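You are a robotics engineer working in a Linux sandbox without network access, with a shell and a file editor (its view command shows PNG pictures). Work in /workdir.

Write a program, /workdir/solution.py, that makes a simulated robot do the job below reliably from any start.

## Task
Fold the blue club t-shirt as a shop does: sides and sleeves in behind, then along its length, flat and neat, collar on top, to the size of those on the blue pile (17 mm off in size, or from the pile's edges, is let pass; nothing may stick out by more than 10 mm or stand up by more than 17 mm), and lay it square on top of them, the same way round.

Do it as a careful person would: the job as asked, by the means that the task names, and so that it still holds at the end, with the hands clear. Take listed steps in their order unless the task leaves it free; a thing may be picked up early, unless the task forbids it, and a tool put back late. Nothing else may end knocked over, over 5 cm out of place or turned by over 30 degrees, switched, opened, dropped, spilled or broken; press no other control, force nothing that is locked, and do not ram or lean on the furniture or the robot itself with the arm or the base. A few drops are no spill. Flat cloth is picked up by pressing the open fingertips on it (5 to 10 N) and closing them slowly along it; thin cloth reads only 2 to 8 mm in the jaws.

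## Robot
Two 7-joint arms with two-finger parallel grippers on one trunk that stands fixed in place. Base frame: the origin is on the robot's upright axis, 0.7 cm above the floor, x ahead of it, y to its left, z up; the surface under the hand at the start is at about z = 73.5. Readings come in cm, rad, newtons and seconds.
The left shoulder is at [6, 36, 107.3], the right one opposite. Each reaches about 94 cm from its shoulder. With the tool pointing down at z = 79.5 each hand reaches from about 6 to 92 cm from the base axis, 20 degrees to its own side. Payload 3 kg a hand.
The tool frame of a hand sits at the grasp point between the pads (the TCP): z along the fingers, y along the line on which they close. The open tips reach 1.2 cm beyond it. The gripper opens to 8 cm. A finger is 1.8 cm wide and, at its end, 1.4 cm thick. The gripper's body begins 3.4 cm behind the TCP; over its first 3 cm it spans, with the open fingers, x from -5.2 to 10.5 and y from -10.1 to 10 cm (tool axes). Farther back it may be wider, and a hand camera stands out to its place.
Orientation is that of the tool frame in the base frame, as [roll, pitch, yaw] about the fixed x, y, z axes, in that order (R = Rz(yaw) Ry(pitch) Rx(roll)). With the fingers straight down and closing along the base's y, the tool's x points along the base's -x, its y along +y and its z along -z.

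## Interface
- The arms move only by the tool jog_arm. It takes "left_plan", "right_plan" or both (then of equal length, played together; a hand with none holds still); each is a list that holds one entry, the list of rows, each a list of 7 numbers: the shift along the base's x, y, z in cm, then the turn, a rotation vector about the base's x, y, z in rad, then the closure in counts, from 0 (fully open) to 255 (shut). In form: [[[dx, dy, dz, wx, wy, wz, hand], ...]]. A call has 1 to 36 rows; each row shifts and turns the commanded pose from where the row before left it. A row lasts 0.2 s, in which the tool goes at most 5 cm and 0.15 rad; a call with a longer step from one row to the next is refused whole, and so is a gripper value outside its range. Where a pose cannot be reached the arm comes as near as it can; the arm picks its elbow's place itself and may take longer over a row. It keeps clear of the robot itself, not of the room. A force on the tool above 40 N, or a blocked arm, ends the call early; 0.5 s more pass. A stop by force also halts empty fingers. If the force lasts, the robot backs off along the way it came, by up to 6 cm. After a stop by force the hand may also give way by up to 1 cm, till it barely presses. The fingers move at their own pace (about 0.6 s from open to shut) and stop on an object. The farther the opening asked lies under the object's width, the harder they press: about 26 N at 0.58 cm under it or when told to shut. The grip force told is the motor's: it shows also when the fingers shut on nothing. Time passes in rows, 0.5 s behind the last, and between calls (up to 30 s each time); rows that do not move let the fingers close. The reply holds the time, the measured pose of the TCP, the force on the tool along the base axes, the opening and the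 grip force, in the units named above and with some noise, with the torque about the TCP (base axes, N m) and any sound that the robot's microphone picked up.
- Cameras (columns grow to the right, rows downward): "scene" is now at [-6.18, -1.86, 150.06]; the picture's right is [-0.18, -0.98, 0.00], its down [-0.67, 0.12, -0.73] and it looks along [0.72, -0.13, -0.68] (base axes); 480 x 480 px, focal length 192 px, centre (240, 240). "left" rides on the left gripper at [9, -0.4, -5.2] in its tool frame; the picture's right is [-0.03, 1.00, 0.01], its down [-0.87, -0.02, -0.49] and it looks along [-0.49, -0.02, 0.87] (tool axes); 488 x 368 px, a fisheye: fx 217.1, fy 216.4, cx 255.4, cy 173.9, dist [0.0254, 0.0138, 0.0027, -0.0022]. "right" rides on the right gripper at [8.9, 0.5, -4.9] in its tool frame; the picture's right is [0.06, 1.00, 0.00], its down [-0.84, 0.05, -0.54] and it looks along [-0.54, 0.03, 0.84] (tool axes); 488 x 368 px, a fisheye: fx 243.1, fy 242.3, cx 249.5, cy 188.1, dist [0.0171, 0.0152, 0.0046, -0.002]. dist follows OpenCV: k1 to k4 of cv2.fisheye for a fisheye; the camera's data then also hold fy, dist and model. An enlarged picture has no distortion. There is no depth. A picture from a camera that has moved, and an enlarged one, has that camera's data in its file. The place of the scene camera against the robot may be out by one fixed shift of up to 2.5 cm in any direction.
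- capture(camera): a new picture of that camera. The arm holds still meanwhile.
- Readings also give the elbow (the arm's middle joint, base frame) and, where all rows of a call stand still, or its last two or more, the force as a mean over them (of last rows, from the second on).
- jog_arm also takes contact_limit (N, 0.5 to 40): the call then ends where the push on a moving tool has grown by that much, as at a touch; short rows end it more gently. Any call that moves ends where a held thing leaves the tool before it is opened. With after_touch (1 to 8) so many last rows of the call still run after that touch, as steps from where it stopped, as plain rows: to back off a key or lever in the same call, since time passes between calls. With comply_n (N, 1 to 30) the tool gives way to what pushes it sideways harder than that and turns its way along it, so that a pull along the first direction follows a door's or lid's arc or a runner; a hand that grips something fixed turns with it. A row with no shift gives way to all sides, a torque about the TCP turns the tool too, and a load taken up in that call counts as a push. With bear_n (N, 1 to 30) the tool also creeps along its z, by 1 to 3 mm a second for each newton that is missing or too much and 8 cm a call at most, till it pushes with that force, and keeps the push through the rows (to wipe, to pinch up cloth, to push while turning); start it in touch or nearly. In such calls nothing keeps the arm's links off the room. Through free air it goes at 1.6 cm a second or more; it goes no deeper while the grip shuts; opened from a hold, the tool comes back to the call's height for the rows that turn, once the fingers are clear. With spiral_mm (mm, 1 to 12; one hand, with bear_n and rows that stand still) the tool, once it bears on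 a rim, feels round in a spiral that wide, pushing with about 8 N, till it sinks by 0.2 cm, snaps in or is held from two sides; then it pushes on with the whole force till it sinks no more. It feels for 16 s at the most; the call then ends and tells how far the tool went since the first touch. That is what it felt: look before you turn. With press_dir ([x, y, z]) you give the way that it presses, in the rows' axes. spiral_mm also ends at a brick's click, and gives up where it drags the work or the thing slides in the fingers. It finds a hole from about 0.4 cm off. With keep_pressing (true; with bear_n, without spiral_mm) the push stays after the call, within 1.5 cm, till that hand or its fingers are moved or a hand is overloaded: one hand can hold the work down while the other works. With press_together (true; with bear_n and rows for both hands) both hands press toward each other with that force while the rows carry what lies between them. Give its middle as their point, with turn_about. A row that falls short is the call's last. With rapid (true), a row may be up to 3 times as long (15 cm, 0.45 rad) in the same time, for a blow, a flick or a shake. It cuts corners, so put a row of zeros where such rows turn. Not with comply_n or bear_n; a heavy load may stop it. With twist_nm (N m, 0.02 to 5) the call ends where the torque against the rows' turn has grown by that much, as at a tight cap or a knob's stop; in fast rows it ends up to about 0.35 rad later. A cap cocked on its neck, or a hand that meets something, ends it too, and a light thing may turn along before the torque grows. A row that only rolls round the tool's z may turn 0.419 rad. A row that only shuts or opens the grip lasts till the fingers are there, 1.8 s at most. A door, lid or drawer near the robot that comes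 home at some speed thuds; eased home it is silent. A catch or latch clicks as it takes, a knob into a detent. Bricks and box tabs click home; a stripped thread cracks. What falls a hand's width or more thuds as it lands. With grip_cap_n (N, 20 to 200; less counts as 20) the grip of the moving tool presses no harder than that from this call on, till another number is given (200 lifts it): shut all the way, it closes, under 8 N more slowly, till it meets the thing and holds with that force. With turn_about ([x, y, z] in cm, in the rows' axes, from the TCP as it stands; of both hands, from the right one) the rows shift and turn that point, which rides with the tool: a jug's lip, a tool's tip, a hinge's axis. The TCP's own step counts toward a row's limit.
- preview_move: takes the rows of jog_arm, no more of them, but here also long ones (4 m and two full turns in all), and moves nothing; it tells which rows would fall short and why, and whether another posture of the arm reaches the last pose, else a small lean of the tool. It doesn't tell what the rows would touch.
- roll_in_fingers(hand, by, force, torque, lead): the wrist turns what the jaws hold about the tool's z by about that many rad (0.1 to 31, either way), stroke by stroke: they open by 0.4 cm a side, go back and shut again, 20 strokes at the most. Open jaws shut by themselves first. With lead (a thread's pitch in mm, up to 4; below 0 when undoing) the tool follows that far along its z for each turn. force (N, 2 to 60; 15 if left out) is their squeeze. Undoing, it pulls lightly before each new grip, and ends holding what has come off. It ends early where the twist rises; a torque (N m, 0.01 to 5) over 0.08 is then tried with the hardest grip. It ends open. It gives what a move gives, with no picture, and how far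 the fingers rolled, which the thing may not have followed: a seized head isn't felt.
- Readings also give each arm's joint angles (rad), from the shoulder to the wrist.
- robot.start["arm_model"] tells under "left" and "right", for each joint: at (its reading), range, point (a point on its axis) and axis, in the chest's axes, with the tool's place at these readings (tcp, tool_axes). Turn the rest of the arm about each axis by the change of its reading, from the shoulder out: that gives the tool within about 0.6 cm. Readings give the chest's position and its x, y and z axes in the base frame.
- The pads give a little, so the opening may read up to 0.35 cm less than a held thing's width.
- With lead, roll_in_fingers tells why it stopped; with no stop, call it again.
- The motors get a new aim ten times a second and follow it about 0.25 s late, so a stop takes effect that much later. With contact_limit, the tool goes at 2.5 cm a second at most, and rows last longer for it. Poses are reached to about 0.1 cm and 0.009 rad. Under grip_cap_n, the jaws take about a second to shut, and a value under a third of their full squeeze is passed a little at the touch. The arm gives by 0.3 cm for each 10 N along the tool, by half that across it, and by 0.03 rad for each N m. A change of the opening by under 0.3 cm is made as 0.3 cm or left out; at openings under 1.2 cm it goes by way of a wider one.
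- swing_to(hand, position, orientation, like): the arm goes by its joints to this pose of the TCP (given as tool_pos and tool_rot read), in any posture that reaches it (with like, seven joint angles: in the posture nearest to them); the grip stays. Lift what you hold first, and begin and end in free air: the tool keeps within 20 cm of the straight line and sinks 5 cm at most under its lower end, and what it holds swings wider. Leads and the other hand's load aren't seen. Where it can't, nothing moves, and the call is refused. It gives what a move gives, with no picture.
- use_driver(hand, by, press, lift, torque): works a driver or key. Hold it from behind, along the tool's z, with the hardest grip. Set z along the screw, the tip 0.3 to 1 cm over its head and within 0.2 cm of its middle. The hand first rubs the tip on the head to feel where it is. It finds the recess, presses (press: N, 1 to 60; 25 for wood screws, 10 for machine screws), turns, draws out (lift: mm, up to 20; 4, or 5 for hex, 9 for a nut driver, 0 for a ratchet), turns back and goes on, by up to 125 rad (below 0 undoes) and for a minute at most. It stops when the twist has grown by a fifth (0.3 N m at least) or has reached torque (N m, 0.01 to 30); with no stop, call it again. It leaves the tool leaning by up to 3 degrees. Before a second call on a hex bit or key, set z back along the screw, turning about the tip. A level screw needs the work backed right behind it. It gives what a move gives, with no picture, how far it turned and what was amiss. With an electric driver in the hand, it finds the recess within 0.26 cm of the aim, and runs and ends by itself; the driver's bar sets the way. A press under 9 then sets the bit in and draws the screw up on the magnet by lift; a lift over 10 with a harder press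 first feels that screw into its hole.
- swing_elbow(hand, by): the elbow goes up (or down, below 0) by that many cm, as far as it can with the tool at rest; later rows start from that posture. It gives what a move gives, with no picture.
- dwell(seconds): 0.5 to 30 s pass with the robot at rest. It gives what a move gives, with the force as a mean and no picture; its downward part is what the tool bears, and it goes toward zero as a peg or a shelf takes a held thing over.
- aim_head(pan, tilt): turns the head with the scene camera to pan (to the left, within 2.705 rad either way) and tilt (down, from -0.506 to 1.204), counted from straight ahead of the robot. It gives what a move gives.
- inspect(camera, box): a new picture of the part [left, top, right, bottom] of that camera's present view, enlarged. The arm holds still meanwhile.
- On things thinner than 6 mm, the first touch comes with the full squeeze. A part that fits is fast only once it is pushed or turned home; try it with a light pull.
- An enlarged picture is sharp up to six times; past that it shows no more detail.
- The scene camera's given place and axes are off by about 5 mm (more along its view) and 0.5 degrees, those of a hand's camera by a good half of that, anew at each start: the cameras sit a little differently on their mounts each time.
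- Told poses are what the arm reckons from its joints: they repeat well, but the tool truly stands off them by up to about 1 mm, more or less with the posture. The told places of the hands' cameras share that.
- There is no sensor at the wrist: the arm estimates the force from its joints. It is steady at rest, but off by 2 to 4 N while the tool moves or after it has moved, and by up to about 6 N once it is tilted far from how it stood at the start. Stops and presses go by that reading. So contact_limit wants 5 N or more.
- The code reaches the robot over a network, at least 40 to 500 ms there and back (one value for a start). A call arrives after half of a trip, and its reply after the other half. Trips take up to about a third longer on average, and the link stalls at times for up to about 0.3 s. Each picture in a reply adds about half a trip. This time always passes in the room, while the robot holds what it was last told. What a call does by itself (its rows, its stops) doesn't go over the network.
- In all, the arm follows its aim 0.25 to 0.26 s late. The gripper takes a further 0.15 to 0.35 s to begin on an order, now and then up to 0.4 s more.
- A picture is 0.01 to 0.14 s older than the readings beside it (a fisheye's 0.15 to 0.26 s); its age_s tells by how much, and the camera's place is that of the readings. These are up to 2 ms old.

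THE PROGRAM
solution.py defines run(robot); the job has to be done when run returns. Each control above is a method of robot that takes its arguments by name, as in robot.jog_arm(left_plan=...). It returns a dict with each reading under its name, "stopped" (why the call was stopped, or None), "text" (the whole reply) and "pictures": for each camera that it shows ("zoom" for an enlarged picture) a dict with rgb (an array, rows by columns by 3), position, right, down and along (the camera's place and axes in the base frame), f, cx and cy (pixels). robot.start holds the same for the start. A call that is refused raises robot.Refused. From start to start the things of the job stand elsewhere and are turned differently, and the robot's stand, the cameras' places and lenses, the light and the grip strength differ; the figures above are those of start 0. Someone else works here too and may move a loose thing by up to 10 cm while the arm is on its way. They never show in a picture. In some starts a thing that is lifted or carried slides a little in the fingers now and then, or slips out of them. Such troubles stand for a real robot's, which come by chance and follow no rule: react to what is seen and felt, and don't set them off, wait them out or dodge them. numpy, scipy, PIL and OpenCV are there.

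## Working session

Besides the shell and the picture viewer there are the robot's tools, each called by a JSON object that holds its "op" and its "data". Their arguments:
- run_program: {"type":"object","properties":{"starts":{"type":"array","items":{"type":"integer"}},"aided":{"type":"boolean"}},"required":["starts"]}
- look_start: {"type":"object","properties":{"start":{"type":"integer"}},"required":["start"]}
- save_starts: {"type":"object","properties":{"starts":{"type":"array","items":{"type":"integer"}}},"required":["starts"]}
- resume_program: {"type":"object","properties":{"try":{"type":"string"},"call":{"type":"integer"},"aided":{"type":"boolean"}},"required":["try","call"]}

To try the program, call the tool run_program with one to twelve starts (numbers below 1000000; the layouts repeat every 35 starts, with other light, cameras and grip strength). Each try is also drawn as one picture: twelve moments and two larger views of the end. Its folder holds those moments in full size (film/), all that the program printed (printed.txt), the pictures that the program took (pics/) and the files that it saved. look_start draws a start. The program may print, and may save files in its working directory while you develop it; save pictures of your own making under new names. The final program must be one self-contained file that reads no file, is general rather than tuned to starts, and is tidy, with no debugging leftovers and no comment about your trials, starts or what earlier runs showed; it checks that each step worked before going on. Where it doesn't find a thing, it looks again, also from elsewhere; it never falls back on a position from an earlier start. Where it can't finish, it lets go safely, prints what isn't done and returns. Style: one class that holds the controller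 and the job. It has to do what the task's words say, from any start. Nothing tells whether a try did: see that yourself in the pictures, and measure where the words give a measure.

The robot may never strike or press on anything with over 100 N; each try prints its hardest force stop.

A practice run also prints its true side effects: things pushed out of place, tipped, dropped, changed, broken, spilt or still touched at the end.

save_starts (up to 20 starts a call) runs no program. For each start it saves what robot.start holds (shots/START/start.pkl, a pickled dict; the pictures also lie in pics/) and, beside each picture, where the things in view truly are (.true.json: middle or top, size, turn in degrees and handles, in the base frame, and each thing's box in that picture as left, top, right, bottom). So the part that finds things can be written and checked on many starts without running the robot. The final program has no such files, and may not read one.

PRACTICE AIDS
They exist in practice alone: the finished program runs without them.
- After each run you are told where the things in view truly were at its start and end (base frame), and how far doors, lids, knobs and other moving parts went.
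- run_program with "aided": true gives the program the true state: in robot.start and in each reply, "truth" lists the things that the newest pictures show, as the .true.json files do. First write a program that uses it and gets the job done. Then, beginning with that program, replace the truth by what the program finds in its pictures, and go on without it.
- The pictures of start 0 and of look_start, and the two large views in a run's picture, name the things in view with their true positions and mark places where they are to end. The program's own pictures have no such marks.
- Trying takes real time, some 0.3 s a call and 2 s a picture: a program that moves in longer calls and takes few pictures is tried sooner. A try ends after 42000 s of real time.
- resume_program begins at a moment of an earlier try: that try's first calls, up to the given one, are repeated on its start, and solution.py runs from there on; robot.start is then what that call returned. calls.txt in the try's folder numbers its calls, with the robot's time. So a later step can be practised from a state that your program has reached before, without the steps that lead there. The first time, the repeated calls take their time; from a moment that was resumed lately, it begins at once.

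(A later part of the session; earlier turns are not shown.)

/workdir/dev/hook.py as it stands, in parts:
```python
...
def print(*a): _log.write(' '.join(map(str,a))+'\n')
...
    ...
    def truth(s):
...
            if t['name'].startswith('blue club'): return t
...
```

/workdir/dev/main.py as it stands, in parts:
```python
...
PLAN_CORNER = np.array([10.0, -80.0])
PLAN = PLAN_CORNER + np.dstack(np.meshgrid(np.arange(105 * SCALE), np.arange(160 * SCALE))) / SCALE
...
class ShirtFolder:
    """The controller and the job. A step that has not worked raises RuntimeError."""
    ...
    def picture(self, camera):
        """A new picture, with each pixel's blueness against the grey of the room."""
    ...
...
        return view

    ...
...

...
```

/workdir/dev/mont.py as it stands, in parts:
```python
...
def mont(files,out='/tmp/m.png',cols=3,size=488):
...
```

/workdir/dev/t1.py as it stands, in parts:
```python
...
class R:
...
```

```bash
            angle = np.arctan2(radius, z)
            gain = angle * np.polyval([*shot["dist"][::-1], 1], angle ** 2) / radius
        else:
            gain = 1 / np.maximum(z, 1e-3)
        column = (shot["cx"] + shot["f"] * x * gain).astype(np.float32)
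        row = (shot["cy"] + shot.get("fy", shot["f"]) * y * gain).astype(np.float32)
        rows, columns = shot["blueness"].shape
        seen = (z > 0) & (column > 0) & (column < columns - 1) & (row > 0) & (row < rows - 1)
        if "clear of fingers" in shot:
            seen &= rays @ shot["clear of fingers"] > 0
        blueness = cv2.remap(shot["blueness"], column, row, cv2.INTER_LINEAR) * seen
        blue = blueness > 0.35
        cloth = ndimage.binary_opening(ndimage.binary_fill_holes(blue))
        return SimpleNamespace(seen=seen, blueness=blueness, cloth=cloth, emblem=cloth & ~blue)

    def plan_view(self, shot, height=0.4):
        """The picture as a plan of what lies at this height over the free table."""
        view = self.segment(shot, np.dstack([PLAN, np.full(PLAN.shape[:2], self.table + height)]))
        if self.mat is not None:
            view.cloth &= PLAN @ left_of(self.ahead) < self.mat
            view.emblem &= view.cloth
        return view

    def hanging_view(self):
        """What hangs under the middle 22 cm between the hands; the rows run downward."""
        left, right = self.tool("left")[0], self.tool("right")[0]
        across, depth = np.meshgrid(np.arange(-11, 11, 1 / SCALE), np.arange(0, 52, 1 / SCALE))
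        points = ((left + right) / 2 + across[..., None] * unit(left - right)
                  - depth[..., None] * [0, 0, 1])
        return self.segment(self.picture("scene"), points)

    def picture_from_above(self, xy, height=37):
        """A picture by the right hand's camera from straight above a place."""
        camera = heading(bearing(xy - SHOULDER["right"][:2]) - 0.6)
        goal = {"right": self.pose("right", xy - 6.7 * camera, height, camera, 0.35 * camera)}
        if self.origin is not None:
            goal["left"] = self.rest_pose("left")
        self.move(goal)
        self.level_elbows(goal)
        return self.picture("right")

    @staticmethod
    def patches(mask, least):
        """The connected parts of a mask with at least this area, the largest first."""
        labels, _ = ndimage.label(mask)
        areas = np.bincount(labels.ravel())[1:] / SCALE ** 2
        return [labels == index + 1 for index in np.argsort(-areas) if areas[index] >= least]

    @staticmethod
    def tips(mask, radius):
        """The corners of an outline, the sharpest first, each with its outward direction."""
        outline = max(cv2.findContours(mask.astype(np.uint8), cv2.RETR_EXTERNAL,
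                                       cv2.CHAIN_APPROX_NONE)[0], key=len)[:, 0]
        disc = cv2.getStructuringElement(cv2.MORPH_ELLIPSE, (2 * radius * SCALE + 1,) * 2)
        fill = cv2.filter2D(mask.astype(np.float32), -1, disc / disc.sum())
        fill = fill[outline[:, 1], outline[:, 0]]
        inside, found = PLAN[mask], []
        for index in np.argsort(fill):
            point = PLAN_CORNER + outline[index] / SCALE
            if found and fill[index] > 0.4:
                break
            if all(np.linalg.norm(point - tip.point) > 4 for tip in found):
                around = inside[np.linalg.norm(inside - point, axis=1) < radius]
                found.append(SimpleNamespace(point=point, out=unit(point - around.mean(axis=0))))
        return found

    @staticmethod
    def borders(mask, centre, axis, stations):
        """How far the cloth goes to the left and to the right of stations on a line."""
        ticks = np.arange(0, 32, 0.1)
        reaches = []
        for side in (1, -1):
            points = (centre + np.asarray(stations, float)[:, None, None] * axis
                      + side * ticks[:, None] * left_of(axis))
            column, row = np.moveaxis((points - PLAN_CORNER) * SCALE, 2, 0)
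            cloth = ndimage.map_coordinates(mask.astype(np.uint8), [row, column], order=0)
            reaches.append(np.cumprod(cloth, axis=1).sum(axis=1) * 0.1 - 0.05)
        return dict(zip(HANDS, reaches))

    def measure(self, mask, centre, axis):
        """Place, direction and size of a piece of cloth with two straight sides."""
        for _ in range(3):
            back, front = self.borders(mask, centre, left_of(axis), np.linspace(-6, 6, 25)).values()
            back, front = np.median(back), np.percentile(front, 90)
            stations = np.linspace(2 - back, front - 3.5, 40)
            left, right = self.borders(mask, centre, axis, stations).values()
            slope = stats.theilslopes((left - right) / 2, stations)[0]
            offset = np.median((left - right) / 2 - slope * stations)
            centre = centre + offset * left_of(axis)
            axis = unit(axis + slope * left_of(axis))
            centre = centre + (front - back) / 2 * axis
        length = back + front
        return SimpleNamespace(mask=mask, centre=centre, axis=axis, foot=centre - length / 2 * axis,
                               length=length, width=np.median(left + right))

    @staticmethod
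    def place(piece, u, v):
        return piece.foot + u * left_of(piece.axis) + v * piece.axis

    def ends(self, piece, stations):
        """v of the near and of the far outline of a piece at these u."""
        back, front = self.borders(piece.mask, piece.centre, left_of(piece.axis), stations).values()
        return piece.length / 2 - back, piece.length / 2 + front

    @staticmethod
    def extreme(piece, u, v, inset=0.0):
        """The piece's outermost point in the direction (u, v), moved inward by `inset`."""
        way = unit(u * left_of(piece.axis) + v * piece.axis)
        points = PLAN[piece.mask]
        return points[points @ way > (points @ way).max() - 0.2].mean(axis=0) - inset * way

    # ---------------------------------------------------------------- the room

    def survey(self):
        """Finds the table's height and edges, the pile and the shirt, and a place to work."""
        self.call("aim_head", pan=0.0, tilt=0.8)
        for x in (29, 38, 24):
            self.move({hand: self.pose(hand, [x, 19 * SIDE[hand]], 36, [-1, 0]) for hand in HANDS})
            shots = [self.picture(camera) for camera in ("right", "left", "scene")]
            if self.find_edges(shots):
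                break
        else:
            raise RuntimeError("the table's edges were not found")
        self.touch_table(shots)
        self.find_edges(shots)
        self.find_pile(shots)
        leftward = left_of(self.ahead)
        hem = max(self.near + 1.5, 35)
        side = -(hem + 20) * self.ahead[1]
        side = min(max(side, self.pile.centre @ leftward + 39), self.mat - 29)
        self.origin = hem * self.ahead + side * leftward
        self.shirt_at = self.spot(20, 0)

    def find_edges(self, shots):
        """Finds the wooden near edge and the border of the mat on the left."""
        blueness = np.full(PLAN.shape[:2], np.nan)
        for shot in shots:
            view = self.plan_view(shot, 0)
            own_side = np.abs(PLAN[..., 1] - shot["position"][1]) < shot["position"][2] - self.table
            blueness = np.where(np.isnan(blueness) & view.seen & own_side, view.blueness, blueness)
        wood = PLAN[(blueness < -0.2) & (np.abs(PLAN[..., 1]) < 45)]
        best = 0
        for angle in np.radians(np.arange(-25, 25, 0.25)):
            offsets = wood @ heading(angle)
            counts = np.convolve(np.histogram(offsets, 300, (15, 75))[0], np.ones(4), "same")
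            if counts.max() > best:
                best, self.ahead = counts.max(), heading(angle)
                band = np.abs(offsets - 15 - 0.2 * counts.argmax()) < 2
                self.near = np.percentile(offsets[band], 90)
        if best < 25 * SCALE:
            return False
        along, across = PLAN @ self.ahead - self.near, PLAN @ left_of(self.ahead)
        top = (along > 2) & (along < 55) & ~np.isnan(blueness)
        coloured, across = np.abs(blueness[top]) > 0.17, across[top]
        for border in np.arange(0, 62, 0.5):
            strip = np.abs(across - border) < 0.5
            if strip.any() and coloured[strip].mean() > 0.8:
                break
        self.mat = border - 0.5
        return True

    def touch_table(self, shots):
        """Feels the table's height with the left hand, on a bare spot."""
        cloth = np.any([self.plan_view(shot).cloth for shot in shots], axis=0)
        along, across = PLAN @ self.ahead, PLAN @ left_of(self.ahead)
        room = np.minimum(ndimage.distance_transform_edt(~cloth) / SCALE, self.mat + 4 - across)
        room[(np.abs(along - max(self.near + 7, 38)) > 1) | (PLAN[..., 1] < 8)] = 0
        spot = PLAN[np.unravel_index(room.argmax(), room.shape)]
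        over, low, under = ({"left": self.pose("left", spot, height, [-1, 0])}
                            for height in (30, 6, -3))
        self.move(over, low)
        if not self.move(under, step=0.26, contact_limit=7):
            raise RuntimeError("the table was not felt")
        self.table = self.tool("left")[0][2] - FINGER_TIP
        self.move(over, {"left": self.pose("left", [40, 38], 30, [0, 1])})

    def emblems(self, view):
        """The printed fishes in a view: each one's middle and the way to its collar."""
        found = []
        for patch in self.patches(view.emblem, 12):
            centre = PLAN[patch].mean(axis=0)
            spread, axes = np.linalg.eigh(np.cov(PLAN[patch].T))
            if spread[1] > 16 or not 2 < spread[1] / spread[0] < 12:
                continue
            axis = axes[:, 0]
            v, u = (PLAN - centre) @ axis, (PLAN - centre) @ left_of(axis)
            beside = (np.abs(u) < 4) & (np.abs(v) > 2.8) & (np.abs(v) < 7)
            if view.cloth[beside].mean() > 0.95:
                lettering_ahead = (view.blueness[beside & (v > 0)].mean()
                                   < view.blueness[beside & (v < 0)].mean())
                found.append((centre, -axis if lettering_ahead else axis))
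        return found

    def find_pile(self, shots):
        """Finds the pile by its emblem, and its height by the emblem's parallax."""
        guesses = [centre for shot in shots for centre, _ in self.emblems(self.plan_view(shot, 4))]
        guesses += [PLAN[patch].mean(axis=0) for shot in shots
                    for patch in self.patches(self.plan_view(shot, 4).cloth, 60)]
        for guess in guesses:
            pair = [self.picture_from_above(guess + [0, shift], 28) for shift in (18, 0)]
            emblems = [self.emblems(self.plan_view(shot, 4)) for shot in pair]
            if not all(emblems):
                continue
            eyes = [shot["position"] for shot in pair]
            seen = [min((centre for centre, _ in found), key=lambda c: np.linalg.norm(c - guess))
                    for found in emblems]
            slopes = [(eye[:2] - at) / (eye[2] - self.table - 4) for eye, at in zip(eyes, seen)]
            closing = slopes[0] - slopes[1]
            height = 4 + (seen[1] - seen[0]) @ closing / (closing @ closing)
            self.pile = self.folded_shirt(pair[1], height, seen[1])
            if self.pile is not None:
                return
        raise RuntimeError("the pile was not found")

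    def folded_shirt(self, shot, height, near):
        """Measures the folded shirt whose emblem lies at this height, nearest to a place."""
        emblems = self.emblems(self.plan_view(shot, height))
        if not emblems:
            return None
        emblem, axis = min(emblems, key=lambda found: np.linalg.norm(found[0] - near))
        piece = self.measure(self.plan_view(shot, height - 0.7).cloth, emblem, axis)
        piece.emblem, piece.emblem_axis, piece.height = emblem, axis, height
        return piece if 12 < piece.width < 24 and 16 < piece.length < 30 else None

    def look_at_pile(self):
        """Measures the pile anew, as it may have been moved."""
        for height in (28, 38, 28):
            above = self.pile.centre
            pile = self.folded_shirt(self.picture_from_above(above, height), self.pile.height, above)
            if pile is not None:
                self.pile = pile
                if np.linalg.norm(pile.centre - above) < 3:
                    return
        raise RuntimeError("the pile was not found again")

    def shirt_in(self, view):
        """The largest piece of cloth that is not the pile, or None."""
        offsets = PLAN - self.pile.centre
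        on_pile = ((np.abs(offsets @ self.pile.axis) < self.pile.length / 2 + 1.5)
                   & (np.abs(offsets @ left_of(self.pile.axis)) < self.pile.width / 2 + 1.5))
        beyond_pile = offsets @ left_of(self.ahead) < 0
        return next(iter(self.patches(view.cloth & ~on_pile & ~beyond_pile, 120)), None)

    def look_at_shirt(self, height=0.4):
        """A plan view from above the shirt, and the shirt's measures in it."""
        for _ in range(4):
            view = self.plan_view(self.picture_from_above(self.shirt_at), height)
            mask = self.shirt_in(view)
            if mask is None:
                mask = self.shirt_in(self.plan_view(self.picture("scene")))
                self.shirt_at = self.spot(20, 0) if mask is None else PLAN[mask].mean(axis=0)
                continue
            above, self.shirt_at = self.shirt_at, PLAN[mask].mean(axis=0)
            whole = view.seen[ndimage.binary_dilation(mask, iterations=2)].all()
            if np.linalg.norm(self.shirt_at - above) < (8 if whole else 2):
                return view, self.measure(mask, self.shirt_at, self.ahead)
        raise RuntimeError("the shirt was not found")

    # --------------------------------------------------------------- spreading

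    def shows_hem(self, shirt):
        """Whether a straight edge as wide as the body lies toward the robot."""
        stations = np.linspace(-9, 9, 13)
        edge = self.ends(shirt, stations)[0]
        bends = edge - np.polyval(np.polyfit(stations, edge, 1), stations)
        span = np.linalg.norm(self.extreme(shirt, 1, -1.4) - self.extreme(shirt, -1, -1.4))
        return shirt.axis @ self.ahead > 0.8 and np.ptp(bends) < 3 and 21 < span < 33

    def shows_shoulders(self, shirt):
        """Whether the collar and both sloping shoulders lie away from the robot."""
        drops = shirt.length - self.ends(shirt, [13, -13])[1]
        return (shirt.axis @ self.ahead > 0.9 and 25 < shirt.width < 35 and shirt.length > 28
                and drops.min() > 1.5 and drops.max() < 8 and np.ptp(drops) < 3.5)

    def lies_flat(self, shirt):
        """Whether the body is straight, at its full length, with both sleeves out."""
        sides = self.borders(shirt.mask, shirt.foot, shirt.axis, np.linspace(4, 20, 17))
        neck = self.place(shirt, 0, shirt.length)
        sleeves = [self.sleeve_tip(shirt, side) - neck for side in (1, -1)]
        return (self.shows_hem(shirt) and self.shows_shoulders(shirt)
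                and 1.38 < shirt.length / shirt.width < 1.58
                and all(np.abs(side - shirt.width / 2).max() < 1.5 for side in sides.values())
                and all(np.linalg.norm(sleeve) > 0.71 * shirt.width
                        and abs(sleeve @ left_of(shirt.axis)) > shirt.width / 2 + 1.5
                        for sleeve in sleeves))

    def sleeve_tip(self, shirt, side, inset=0.0):
        return self.extreme(shirt, side, 0.05, inset)

    def spread(self):
        """Works the shirt from any state till it lies flat on its face, hem toward the robot."""
        for _ in range(12):
            try:
                holding = [hand for hand in HANDS if self.holds(hand)]
                if holding:
                    self.lay_by_sleeves(holding[-1])
                view, shirt = self.look_at_shirt()
                face_down = (view.emblem & shirt.mask).sum() < 8 * SCALE ** 2
                if face_down and self.lies_flat(shirt) and shirt.foot @ self.ahead > self.near:
                    return
                if face_down and self.shows_shoulders(shirt):
                    self.lay_by_shoulders(view, shirt)
                elif self.shows_hem(shirt) and shirt.mask.sum() > 550 * SCALE ** 2:
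                    self.lay_by_hem(view, shirt)
                else:
                    self.pick_from_heap(view, shirt)
            except RuntimeError as setback:
                print(f"Spreading goes on after a setback: {setback}.")
                holding = [hand for hand in HANDS if self.holds(hand)]
                self.release([hand for hand in HANDS if hand not in holding[-1:]])
        raise RuntimeError("the shirt could not be spread out")

    def pick_from_heap(self, view, shirt):
        """Takes the tip that sticks out of the heap most."""
        for tip in self.tips(shirt.mask, 6):
            point = tip.point - 1.8 * tip.out
            for hand in ("right", "left"):
                in_reach = np.linalg.norm(point - SHOULDER[hand][:2]) < 85
                if in_reach and point @ self.ahead > self.near + 1:
                    self.rest([OTHER[hand]])
                    self.pinch({hand: self.pose(hand, point, 2.1, tip.out)}, 5, view)
                    return
        raise RuntimeError("no part of the shirt is in reach")

    def pair(self, ahead, height, span, camera):
        """Both hands side by side; `camera` is how far their cameras turn outward from ahead."""
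        return {hand: self.pose(hand, self.spot(ahead, SIDE[hand] * span / 2), height,
                                heading(bearing(self.ahead) + SIDE[hand] * camera))
                for hand in HANDS}

    def span(self):
        return np.linalg.norm(self.tool("left")[0] - self.tool("right")[0])

    def lifted(self, by):
        return {hand: self.now(hand) + [0, 0, by, 0, 0, 0] for hand in HANDS}

    def draw_out(self, hand):
        """Lets the shirt hang from one hand, then trails its lowest corners out on the table."""
        other, side = OTHER[hand], SIDE[hand]
        outward = side * left_of(self.ahead)
        away = self.rest_pose(other)
        watching = self.pose(other, self.spot(16, -10 * side), 24, -outward)

        def holding(left, height):
            return self.pose(hand, self.spot(16, left * side), height, outward)

        start = self.now(hand)
        start[2] = max(start[2], 18)
        self.move({hand: start, other: away}, {hand: holding(-12, 54), other: away})
        self.move({hand: holding(-5, 48), other: away}, {hand: holding(10, 37), other: away},
                  {hand: holding(30, 22), other: watching})

    def pinch_far_corner(self, hand, second):
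        """The free hand takes the trailing corner farthest from `hand`, or the second farthest.

        Seen from a sleeve, a corner of the hem is the farthest and the other sleeve the
        second; seen from the hem, a sleeve is the farthest.
        """
        other, held = OTHER[hand], self.now(hand)[:2]
        mask = self.shirt_in(self.plan_view(self.picture(other), 0.7))
        if mask is None:
            raise RuntimeError("the trailing shirt was not seen")
        trail = -SIDE[hand] * left_of(self.ahead)
        tips = sorted((tip for tip in self.tips(mask, 3) if (tip.point - held) @ trail > 18),
                      key=lambda tip: -np.linalg.norm(tip.point - held))
        if not tips:
            raise RuntimeError("no trailing corner was seen")
        reach = np.linalg.norm(tips[0].point - held)
        others = [tip for tip in tips[1:] if np.linalg.norm(tip.point - held) > reach - 9]
        tip = others[0] if second and others else tips[0]
        camera = unit(tip.out + trail)
        self.pinch({other: self.pose(other, tip.point - 0.9 * tip.out, 1.9, camera)}, 3.5)

    def hangs_open(self):
        """Whether the body hangs at its full width down to a level hem."""
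        cover = self.hanging_view().cloth[20 * SCALE:].mean(axis=1)
        full, some = (20 + np.cumprod(cover > share).sum() / SCALE for share in (0.85, 0.15))
        return full > 27 and some - full < 9

    def lay_by_sleeves(self, hand):
        """Goes from corner to corner till both sleeves are held, and lays the hem out."""
        for attempt in range(6):
            self.draw_out(hand)
            self.pinch_far_corner(hand, second=attempt % 3 != 2)
            span = min(self.span() - 1, 38)
            self.move(self.lifted(5), self.pair(14, 42, span, np.pi / 2))
            if self.hangs_open():
                self.move(*(self.pair(ahead, height, span, np.pi / 2) for ahead, height
                            in ((-2, 41), (8, 34), (37, 14), (35, 4))))
                self.release(HANDS)
                self.shirt_at = self.spot(20, 0)
                return
            if attempt % 3:
                hand = OTHER[hand]
            self.release([OTHER[hand]])
        raise RuntimeError("the sleeves were not found")

    def lay_by_hem(self, view, shirt):
        """Hangs the shirt from its hem and lays it on its face, with the shoulders out."""
        self.pinch({hand: self.pose(hand, self.extreme(shirt, SIDE[hand], -1.4, 1.0)
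                                    - 0.5 * SIDE[hand] * left_of(shirt.axis), 1.8, -shirt.axis)
                    for hand in HANDS}, 3, view)
        span = self.span()
        end = min(2, EASY_REACH - 37 - self.origin @ self.ahead)
        self.move(self.lifted(5), self.pair(20, 36, span, np.pi),
                  self.pair(end + 45, 45, span, np.pi))
        if self.hanging_view().emblem.sum() < 8 * SCALE ** 2:
            raise RuntimeError("the shirt faces away")
        self.move(*(self.pair(end + ahead, height, span, np.pi) for ahead, height
                    in ((44, 42.5), (38, 39), (23, 24), (8, 8), (0, 2.2))), step=4)
        self.release(HANDS)
        self.shirt_at = self.spot(end + 22, 0)

    def lay_by_shoulders(self, view, shirt):
        """Hangs the shirt from its shoulders and draws it flat onto the table, hem first."""
        half = 0.445 * shirt.width
        tops = dict(zip(HANDS, self.ends(shirt, [half, -half])[1]))
        self.pinch({hand: self.pose(hand, self.place(shirt, SIDE[hand] * half, tops[hand] - 0.8), 1.8,
                                    heading(bearing(shirt.axis) + 0.35 * SIDE[hand]))
                    for hand in HANDS}, 2.8, view)
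        span, drop = self.span(), 1.33 * shirt.width
        self.move(self.lifted(6), self.pair(18, drop - 1, span, 0.35),
                  self.pair(8, drop + 6, span, 0.35))
        self.move(*(self.pair(ahead, height, span, 0.35) for ahead, height
                    in ((-4, drop + 2), (4, drop - 5), (drop - 5.5, 7), (drop + 0.5, 2))), step=4)
        self.release(HANDS)
        self.shirt_at = self.spot(22, 0)

    # ----------------------------------------------------------------- folding

    def turn_over(self, starts, goals, rise, opening):
        """Carries pinched cloth over in an arc and lets go; after a slip it is laid back."""
        arc = []
        for angle in np.linspace(0, np.pi, 9):
            arc.append({})
            for hand in HANDS:
                change = goals[hand] - starts[hand]
                arc[-1][hand] = starts[hand] + change * (1 - np.cos(angle)) / 2
                arc[-1][hand][2] += rise * np.linalg.norm(change[:2]) / 2 * np.sin(angle)
        try:
            self.move(*arc, step=4)
        except RuntimeError:
            here = self.lifted(0)
            done = np.argmin([sum(np.linalg.norm((poses[hand] - here[hand])[:3]) for hand in HANDS)
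                              for poses in arc])
            self.move(*arc[done::-1], step=4)
            self.release(HANDS, opening)
            raise
        self.release(HANDS, opening, 1.5 * unit((goals["left"] - starts["left"])[:2]))

    def on_own_sides(self, poses):
        """These poses raised and moved sideways, so that the arms can pass each other."""
        leftward, clear = left_of(self.ahead), {}
        for hand, pose in poses.items():
            shift = max(0, 18 - SIDE[hand] * (pose[:2] - self.origin) @ leftward)
            clear[hand] = np.r_[pose[:2] + SIDE[hand] * shift * leftward, 14, pose[3], 0, 0]
        return clear

    def fold_side(self, far, view, shirt, top_line, hem_line):
        """Folds the side of the hand `far` in, by the sleeve's tip and the hem's corner."""
        near, side = OTHER[far], SIDE[far]
        cameras = {far: shirt.axis, near: -shirt.axis}
        points = {far: self.sleeve_tip(shirt, side, 0.5), near: self.extreme(shirt, side, -1, 0.7)}
        grips = {hand: self.pose(hand, points[hand], 1.8, cameras[hand]) for hand in points}
        edge = np.median(self.borders(shirt.mask, shirt.foot, shirt.axis, np.arange(3, 20))[far])
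        sleeve_u, sleeve_v = SLEEVE_TIP * shirt.width + [edge - shirt.width / 2, 0]
        lean = 0.3 * side * left_of(shirt.axis)
        starts, goals = {}, {}
        for hand, u, v, line in ((far, sleeve_u, sleeve_v, top_line), (near, edge - 0.4, 0.5, hem_line)):
            landing = 2 * (line + SIDE_FOLD_LOSS) - u
            starts[hand] = self.pose(hand, self.place(shirt, side * u, v), 2, cameras[hand])
            goals[hand] = self.pose(hand, self.place(shirt, side * landing, v), 2.6, cameras[hand], lean)
        self.move(self.on_own_sides(grips))
        try:
            self.pinch(grips, 2.8, view)
            self.turn_over(starts, goals, 0.85, 2.8)
        finally:
            self.move(self.on_own_sides(self.lifted(0)))

    def fold_sides(self):
        """Folds both sides in to the pile's width, a little narrower toward the hem."""
        self.look_at_pile()
        view, shirt = self.look_at_shirt()
        if not self.lies_flat(shirt):
            raise RuntimeError("the shirt no longer lies flat")
        wanted = np.array([self.pile.width, self.pile.width - 0.8]) / 2
        for _ in range(6):
            top, hem = (self.borders(shirt.mask, shirt.foot, shirt.axis, stations * shirt.length)
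                        for stations in (np.linspace(0.62, 0.85, 9), np.linspace(0.05, 0.25, 9)))
            lines = {hand: np.array([np.median(top[hand]), np.median(hem[hand])]) for hand in HANDS}
            unfolded = [hand for hand in HANDS if lines[hand].min() > 0.43 * shirt.width]
            if any(np.abs(lines[hand] - wanted).max() > 2 for hand in HANDS if hand not in unfolded):
                raise RuntimeError("a side fold came out crooked")
            if not unfolded:
                return view, self.measure(shirt.mask, shirt.centre, shirt.axis)
            hand = unfolded[0]
            error = 0 if len(unfolded) == 2 else lines[OTHER[hand]][0] - wanted[0]
            try:
                self.fold_side(hand, view, shirt, *(wanted - np.clip(error, -1, 1)))
            except RuntimeError as setback:
                print(f"The side fold is tried again: {setback}.")
            view, seen = self.look_at_shirt()
            shirt.mask = seen.mask
        raise RuntimeError("the sides could not be folded")

    def fold_length(self, view, strip):
        """Folds the hem over to the collar, first drawing the strip near if need be."""
        if abs(strip.width - self.pile.width + 0.3) > 1.5:
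            raise RuntimeError("the folded sides do not match the pile's width")
        top_half = max(self.pile.length, strip.length / 2) + 0.3 - BITE_GAIN
        landing = 2 * (strip.length - top_half) - 2.7
        pull = max(0, self.place(strip, 0, landing) @ self.ahead - EASY_REACH)
        halves = self.borders(strip.mask, strip.foot, strip.axis, [2, 3, 4])
        grips, starts, goals = {}, {}, {}
        for hand in HANDS:
            outward = SIDE[hand] * left_of(strip.axis)
            u = SIDE[hand] * max(np.median(halves[hand]) - 1.9, 5.3)
            hem = self.ends(strip, [u])[0][0]
            grips[hand] = self.pose(hand, self.place(strip, u, hem + 0.7), 2.2, outward, -0.3 * outward)
            starts[hand] = grips[hand] + [*(-pull * strip.axis), 0.5, 0, 0, 0]
            goals[hand] = self.pose(hand, self.place(strip, u, landing - pull - hem), 3.7, outward,
                                    -0.3 * outward - 0.25 * strip.axis)
        self.move(self.on_own_sides(grips))
        try:
            self.pinch(grips, 3.6, view)
            self.turn_over(starts, goals, 0.73, 3.6)
        finally:
            self.move(self.on_own_sides(self.lifted(0)))
        self.shirt_at = self.place(strip, 0, strip.length - pull - 9)

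    # ---------------------------------------------------------------- stacking

    def carry_to_pile(self):
        """Lifts the folded shirt by its fold and lays it on the pile, collar first, front up."""
        self.look_at_pile()
        view, parcel = self.look_at_shirt(1.2)
        pile = self.pile
        if abs(parcel.width - pile.width) > 2 or abs(parcel.length - pile.length) > 4:
            raise RuntimeError("the folded shirt does not match the pile")
        camera = -left_of(parcel.axis)
        self.pinch({"right": self.pose("right", self.place(parcel, 0, 1.4), 2.5, camera,
                                       0.22 * parcel.axis)}, 5.8, view, force=8)

        def over_pile(v, height, lean=0.0):
            return {"right": np.r_[self.place(pile, 0, v), pile.height + height,
                                   bearing(pile.axis) - np.pi / 2, lean * pile.axis]}

        drop = pile.length
        self.move(*({"right": self.pose("right", self.place(parcel, 0, v), height, camera)}
                    for v, height in ((4.5, 12), (12, 23), (12, pile.height + drop + 4))),
                  over_pile(drop + 2, drop + 4), step=4)
        self.move(over_pile(drop + 1.5, drop - 1), over_pile(drop - 5, drop - 4), over_pile(8, 10.5),
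                  over_pile(3, 5.5, 0.15), over_pile(0.7, 2.6, 0.3), step=3)
        self.release(["right"], 4.8, -2 * pile.axis)

    def pat_flat(self):
        """Presses the air out of the folds with the fingertips."""
        pile = self.pile

        def over(v, height):
            return {"right": self.pose("right", self.place(pile, 0, v), pile.height + height, -pile.axis)}

        self.move(over(8, 12))
        self.level_elbows(["right"])
        for opening, stations in ((8, (0.12, 0.32, 0.52, 0.72)), (2.5, (0.62, 0.42, 0.1))):
            self.set_opening(["right"], opening)
            self.stand(["right"])
            self.move(*(over(share * pile.length, height)
                        for share in stations for height in (6.5, 3.2, 2.5, 2.5, 6.5)))

    def check_stack(self):
        """Compares the top of the pile with how the pile lay before."""
        pile = self.pile
        stack = self.folded_shirt(self.picture_from_above(pile.centre, 30), pile.height + 2.4, pile.centre)
        if stack is None:
            raise RuntimeError("the shirt does not lie front up on the pile")
        return stack

    def run(self):
        try:
            self.survey()
            for _ in range(3):
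                try:
                    self.spread()
                    self.fold_length(*self.fold_sides())
                    self.carry_to_pile()
                    break
                except RuntimeError as setback:
                    print(f"Starting over: {setback}.")
                    self.let_go()
            else:
                raise RuntimeError("the shirt could not be folded")
            self.pat_flat()
            self.check_stack()
            self.rest()
            print("The shirt lies folded on the pile.")
        except RuntimeError as failure:
            print(f"Not done: {failure}.")


def run(robot):
    ShirtFolder(robot).run()
EOF
cat > dev/hook.py <<'EOF'


# ---- development hook ----
import time, pickle, traceback
_log=open('log.txt','w',buffering=1)
def print(*a): _log.write(' '.join(map(str,a))+'\n')
np.set_printoptions(precision=1,suppress=True,linewidth=200)
class Stop(BaseException): pass
def _brief(r):
    if isinstance(r,SimpleNamespace) and hasattr(r,'length'):
        return 'c%s a%.1f L%.1f W%.1f'%(r.centre,np.degrees(bearing(r.axis)),r.length,r.width)+(' h%.2f e%s ea%.1f'%(r.height,r.emblem,np.degrees(bearing(r.emblem_axis))) if hasattr(r,'height') else '')
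    if isinstance(r,tuple): return ' '.join(_brief(x) for x in r)
    if isinstance(r,(bool,np.bool_,str,float,int)): return str(r)
    return ''
class Dev(ShirtFolder):
    LIMIT=1e9; STOP_AT=None; REAL=1e9
    def __init__(s,robot):
        super().__init__(robot); s.n=0; s.t0=time.time(); s.k=0; s.depth=0; s.marks=None
    def call(s,name,**k):
        if s.state.get('t',0)>s.LIMIT or time.time()-s.t0>s.REAL: raise Stop('limit')
        s.n+=1; t=s.state.get('t',0); r=super().call(name,**k)
        for l in r['text'].split('\n'):
            if not l.startswith(('t:','left_','right_','chest','head','taken','left joints','right joints','stops so far','hardest press')) and 'of its own' not in l: print('      >',s.n,name,l[:200])
        if name=='jog_arm' and s.mat is not None:
            c=np.array(s.state['right_elbow'][:2])@left_of(s.ahead)-(s.mat-100)
            if c<12: print('      ! elbow to wall %.0f'%c,s.n)
        return r
    def truth(s):
        for t in s.state.get('truth',[]):
            if t['name'].startswith('blue club'): return t
    def picture(s,cam):
        s.shot=super().picture(cam); s.shot['name']=cam; return s.shot
    def keep(s,tag,height=0.4,centre=None):
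        s.k+=1; sh={k:v for k,v in s.shot.items()}
        s.kept=dict(tag=tag,shot=sh,table=s.table,height=height,centre=centre,truth=s.state.get('truth'),pinch=[],n=s.n,
                    ctx={k:getattr(s,k) for k in ('ahead','near','mat','origin','shirt_at')},pile=s.slim(s.pile),hands={h:s.now(h) for h in HANDS})
        s.kept['shot']['blueness']=sh['blueness'].astype(np.float16); s.flush()
    def slim(s,p): return None if p is None else {k:v for k,v in vars(p).items() if k!='mask'}
    def flush(s): pickle.dump(s.kept,open('v%02d_%s.pkl'%(s.k,s.kept['tag']),'wb'))
    def look_at_shirt(s,height=0.4):
        v,p=super().look_at_shirt(height); s.keep('shirt',height,s.shirt_at); t=s.truth()
        print('    look',s.n,_brief(p),'area %.0f'%(p.mask.sum()/25),'hem/sh/flat',int(s.shows_hem(p)),int(s.shows_shoulders(p)),int(s.lies_flat(p)),'open',t and t['lies_open'],'top %.1f'%(t['top_z']-s.table) if t else '')
        return v,p
    def look_at_pile(s):
        super().look_at_pile(); s.keep('pile',s.pile.height-.7,s.pile.centre); print('    pile',s.n,_brief(s.pile))
    def hanging_view(s):
        v=super().hanging_view(); s.keep('hang'); cover=v.cloth[100:].mean(1)
        print('    hang',[20+np.cumprod(cover>q).sum()/5 for q in (.85,.15)],'emblem %.0f span %.1f'%(v.emblem.sum()/25,s.span())); return v
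    def plan_view(s,shot,height=0.4):
        s.lastview=super().plan_view(shot,height)
        if height==0.7: s.keep('trail',0.7,s.spot(16,0))
        return s.lastview
    def pinch(s,grips,opening,view=None,**k):
        s.kept['pinch']+=[g for g in grips.values()]; s.flush(); t=s.state['t']
        try: super().pinch(grips,opening,view,**k)
        finally:
            m=''
            if view is not None:
                a=s.lastview.seen&(np.linalg.norm(PLAN-next(iter(grips.values()))[:2],axis=2)<6); m='diff %.2f'%np.mean(s.lastview.cloth[a]!=view.cloth[a])
            print('    pinch',s.n,m,*['%s %s lean%.2f F%.0f w%.2f'%(h[0],s.now(h)[:3],np.linalg.norm(s.now(h)[4:]),s.state[h+'_force'][2],s.state[h+'_gripper_width']) for h in grips],'dt %.1f'%(s.state['t']-t))
    def survey(s):
        super().survey(); s.keep('pile',s.pile.height-.7,s.pile.centre)
        print('    table %.2f yaw %.1f near %.1f mat %.1f origin %s pile %s'%(s.table,np.degrees(bearing(s.ahead)),s.near,s.mat,s.origin,_brief(s.pile)))
    def final_zoom(s):
        c=s.call('capture',camera='scene')['pictures']['scene']; d=np.r_[s.pile.centre,s.table+5]-c['position']; z=d@c['along']
        u,v=c['cx']+c['f']*(d@c['right'])/z,c['cy']+c['f']*(d@c['down'])/z; r=c['f']*17/z
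        s.call('inspect',camera='scene',box=[int(u-r),int(v-r),int(u+r),int(v+r)])
        for t in s.state.get('truth',[]):
            if 't-shirt' in t['name']: print('    truth',{k:v for k,v in t.items() if k not in('box','name')})
def _stage(name):
    inner=getattr(Dev,name)
    def f(s,*a,**k):
        print('%s n%d t%.0f real%.0f'%(name,s.n,s.state.get('t',0),time.time()-s.t0),*[x for x in a if isinstance(x,(str,float))])
        if name==s.STOP_AT: raise Stop(name)
        try: r=inner(s,*a,**k)
        finally:
            if name=='check_stack': s.keep('stack',s.pile.height+1.7,s.pile.centre)
        if _brief(r): print('    ->',_brief(r))
        return r
    setattr(Dev,name,f)
for _n in 'survey pick_from_heap draw_out lay_by_hem swap_hands lay_by_shoulders fold_side fold_length carry_to_pile pat_flat check_stack let_go'.split():
    if hasattr(Dev,_n): _stage(_n)
def go(d,f):
    try: f()
    except Stop as e: print('STOP',e)
    except Exception: print(traceback.format_exc())
    print('end n%d t%.0f real%.0f'%(d.n,d.state.get('t',0),time.time()-d.t0)); d.LIMIT=d.REAL=1e9
    if d.pile is not None: d.final_zoom()
def run(robot):
    d=Dev(robot); go(d,d.run)
EOF
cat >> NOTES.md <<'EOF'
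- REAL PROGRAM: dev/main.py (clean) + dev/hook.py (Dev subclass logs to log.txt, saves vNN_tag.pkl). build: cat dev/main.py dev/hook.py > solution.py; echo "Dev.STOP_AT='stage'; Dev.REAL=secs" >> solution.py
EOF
cat > dev/t1.py <<'EOF'
import sys,pickle; sys.path.insert(0,'/workdir/dev')
from main import *; from geo import truth
class R:
    class Refused(Exception): pass
    def __init__(s,k): s.start=pickle.load(open(f'/workdir/shots/{k}/start.pkl','rb'))
    def capture(s,camera): return {'pictures':{camera:s.start['pictures'][camera]},'text':''}
for k in range(35):
    r=R(k); f=ShirtFolder(r); T,pl=truth(k); f.table=T['blue club t-shirt']['own_corners'][0][2]-.1
    if k==0: print(f.now('left'),f.now('right'),{a:type(b) for a,b in r.start['pictures']['left'].items()})
    shots=[f.picture(c) for c in ('right','left','scene')]
    ok=f.find_edges(shots); s='%d %s yaw %.0f near %.1f mat %.1f'%(k,ok,np.degrees(bearing(f.ahead)),f.near,f.mat)
    for sh in (shots[0],shots[2]):
        p=f.folded_shirt(sh,3.9,np.array([60,-35]))
        if p is not None:
            wall=f.mat-100; n=left_of(f.ahead); th=bearing(p.axis)
            s+=' | th %.0f L%.1f W%.1f wall: fold %.0f hang %.0f dev %.0f'%(np.degrees(th),p.length,p.width,p.foot@n-wall,f.place(p,0,24)@n-wall,np.degrees(f.easy_yaw('right',p.foot)-th+np.pi/2)); break
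    print(s)
EOF
python3 dev/t1.py
```

```text
[ 4.98700000e+01  2.42300000e+01  2.93800000e+01  4.07346410e-04
  2.41415305e-07 -5.92653540e-04] [ 6.29400000e+01 -2.31500000e+01  3.55200000e+01  5.92653590e-04
  3.51238256e-07 -5.92653485e-04] {'position': <class 'numpy.ndarray'>, 'right': <class 'numpy.ndarray'>, 'down': <class 'numpy.ndarray'>, 'along': <class 'numpy.ndarray'>, 'f': <class 'float'>, 'cx': <class 'float'>, 'cy': <class 'float'>, 'fy': <class 'float'>, 'dist': <class 'numpy.ndarray'>, 'model': <class 'str'>, 'age_s': <class 'float'>, 'rgb': <class 'numpy.ndarray'>}
0 True yaw 0 near 42.8 mat 38.0 | th 85 L21.7 W18.0 wall: fold 16 hang 40 dev 40
1 True yaw -9 near 34.1 mat 45.5 | th -24 L22.1 W18.0 wall: fold 25 hang 19 dev 159
2 True yaw 12 near 46.8 mat 17.0
3 True yaw 4 near 25.8 mat 38.0
4 True yaw 6 near 26.5 mat 33.5
5 True yaw -4 near 47.6 mat 58.5
6 True yaw -7 near 33.5 mat 47.0
7 True yaw -13 near 35.1 mat 45.5 | th 4 L21.7 W17.8 wall: fold 20 hang 27 dev 117
8 True yaw -3 near 44.6 mat 39.5 | th 28 L21.5 W18.0 wall: fold 23 hang 35 dev 102
9 True yaw -6 near 34.9 mat 45.0
10 True yaw 11 near 38.6 mat 17.5
11 True yaw 4 near 30.3 mat 21.5 | th -13 L22.3 W17.8 wall: fold 30 hang 23 dev 133
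12 True yaw 4 near 25.9 mat 34.5
13 True yaw -6 near 34.4 mat 46.5
14 True yaw 4 near 31.1 mat 41.5
15 True yaw 0 near 33.4 mat 41.0
16 True yaw 6 near 30.6 mat 33.5 | th -49 L21.9 W17.9 wall: fold 35 hang 15 dev 195
17 True yaw 13 near 33.6 mat 49.0
18 True yaw -8 near 31.1 mat 40.0 | th 76 L21.3 W17.7 wall: fold 14 hang 38 dev 38
19 True yaw -5 near 25.3 mat 36.0 | th -59 L22.6 W18.2 wall: fold 36 hang 16 dev 199
20 True yaw -4 near 29.5 mat 44.0 | th 36 L21.6 W18.0 wall: fold 13 hang 29 dev 85
21 True yaw 10 near 40.8 mat 22.5 | th -27 L22.1 W17.6 wall: fold 37 hang 23 dev 168
22 True yaw 12 near 30.3 mat 46.0
23 True yaw -6 near 28.5 mat 41.0
24 True yaw -6 near 36.5 mat 47.0
25 True yaw -3 near 45.8 mat 61.0
26 True yaw -14 near 34.9 mat 40.0
27 True yaw 12 near 33.6 mat 36.5 | th 42 L22.0 W17.9 wall: fold 25 hang 37 dev 103
28 True yaw 5 near 36.0 mat 35.0
29 True yaw -10 near 34.4 mat 43.0
30 True yaw -4 near 45.8 mat 38.0
31 True yaw -14 near 43.0 mat 61.0 | th 70 L21.1 W18.1 wall: fold -0 hang 23 dev 45
32 True yaw 3 near 24.2 mat 46.5
33 True yaw 8 near 30.3 mat 30.5
34 True yaw 14 near 44.6 mat 24.0
```

```bash
cd /workdir && cat > dev/t2.py <<'EOF'
exec(open('dev/t1.py').read().split('for k in')[0]); from mont import mont
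ims=[]
def crop(a,c,r):
    i,j=((np.array(c)-PLAN_CORNER)*5).astype(int); a=np.pad(a,[(200,200),(200,200)]+[(0,0)]*(a.ndim-2)); return np.ascontiguousarray(np.swapaxes(a[j+200-r*5:j+200+r*5,i+200-r*5:i+200+r*5],0,1)[::-1,::-1])
for k in (0,3,4,6,15,18,20,28):
    r=R(k); f=ShirtFolder(r); T,pl=truth(k); f.table=T['blue club t-shirt']['own_corners'][0][2]-.1
    for c in ('right','scene'):
        v=f.plan_view(f.picture(c),3.9); im=np.dstack([np.clip(v.blueness*150+80,0,255)]*3).astype(np.uint8); im[v.emblem,2]=255; im[~v.seen]=0
        ims.append(crop(im,pl[0]['centre'][:2],20)); print(k,c,[(p.sum()/25,np.linalg.eigvalsh(np.cov(PLAN[p].T)).round(1)) for p in f.patches(v.emblem,12)])
mont(ims,cols=8,size=200)
EOF
python3 dev/t2.py
```

```text
0 right [(np.float64(38.0), array([1.4, 7.4])), (np.float64(12.56), array([0.2, 5.5]))]
0 scene [(np.float64(84.72), array([7.4, 8.7]))]
3 right [(np.float64(36.72), array([1.4, 7.3]))]
3 scene [(np.float64(66.6), array([5.4, 8.2]))]
4 right [(np.float64(51.48), array([3.9, 6.9]))]
4 scene [(np.float64(83.72), array([7.6, 8.4]))]
6 right [(np.float64(49.2), array([3.8, 6.7]))]
6 scene [(np.float64(79.52), array([7.1, 7.6])), (np.float64(38.44), array([1.7, 5.5]))]
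15 right [(np.float64(50.2), array([3.8, 6.8]))]
15 scene [(np.float64(81.12), array([6.9, 7.5]))]
18 right [(np.float64(35.32), array([1.3, 7. ]))]
18 scene [(np.float64(50.64), array([3.6, 6.2]))]
20 right [(np.float64(37.8), array([1.4, 7.4])), (np.float64(13.4), array([0.3, 5.7]))]
20 scene [(np.float64(82.16), array([7.1, 8. ]))]
28 right [(np.float64(51.36), array([3.8, 6.7]))]
28 scene [(np.float64(90.2), array([7.8, 8.3]))]
```

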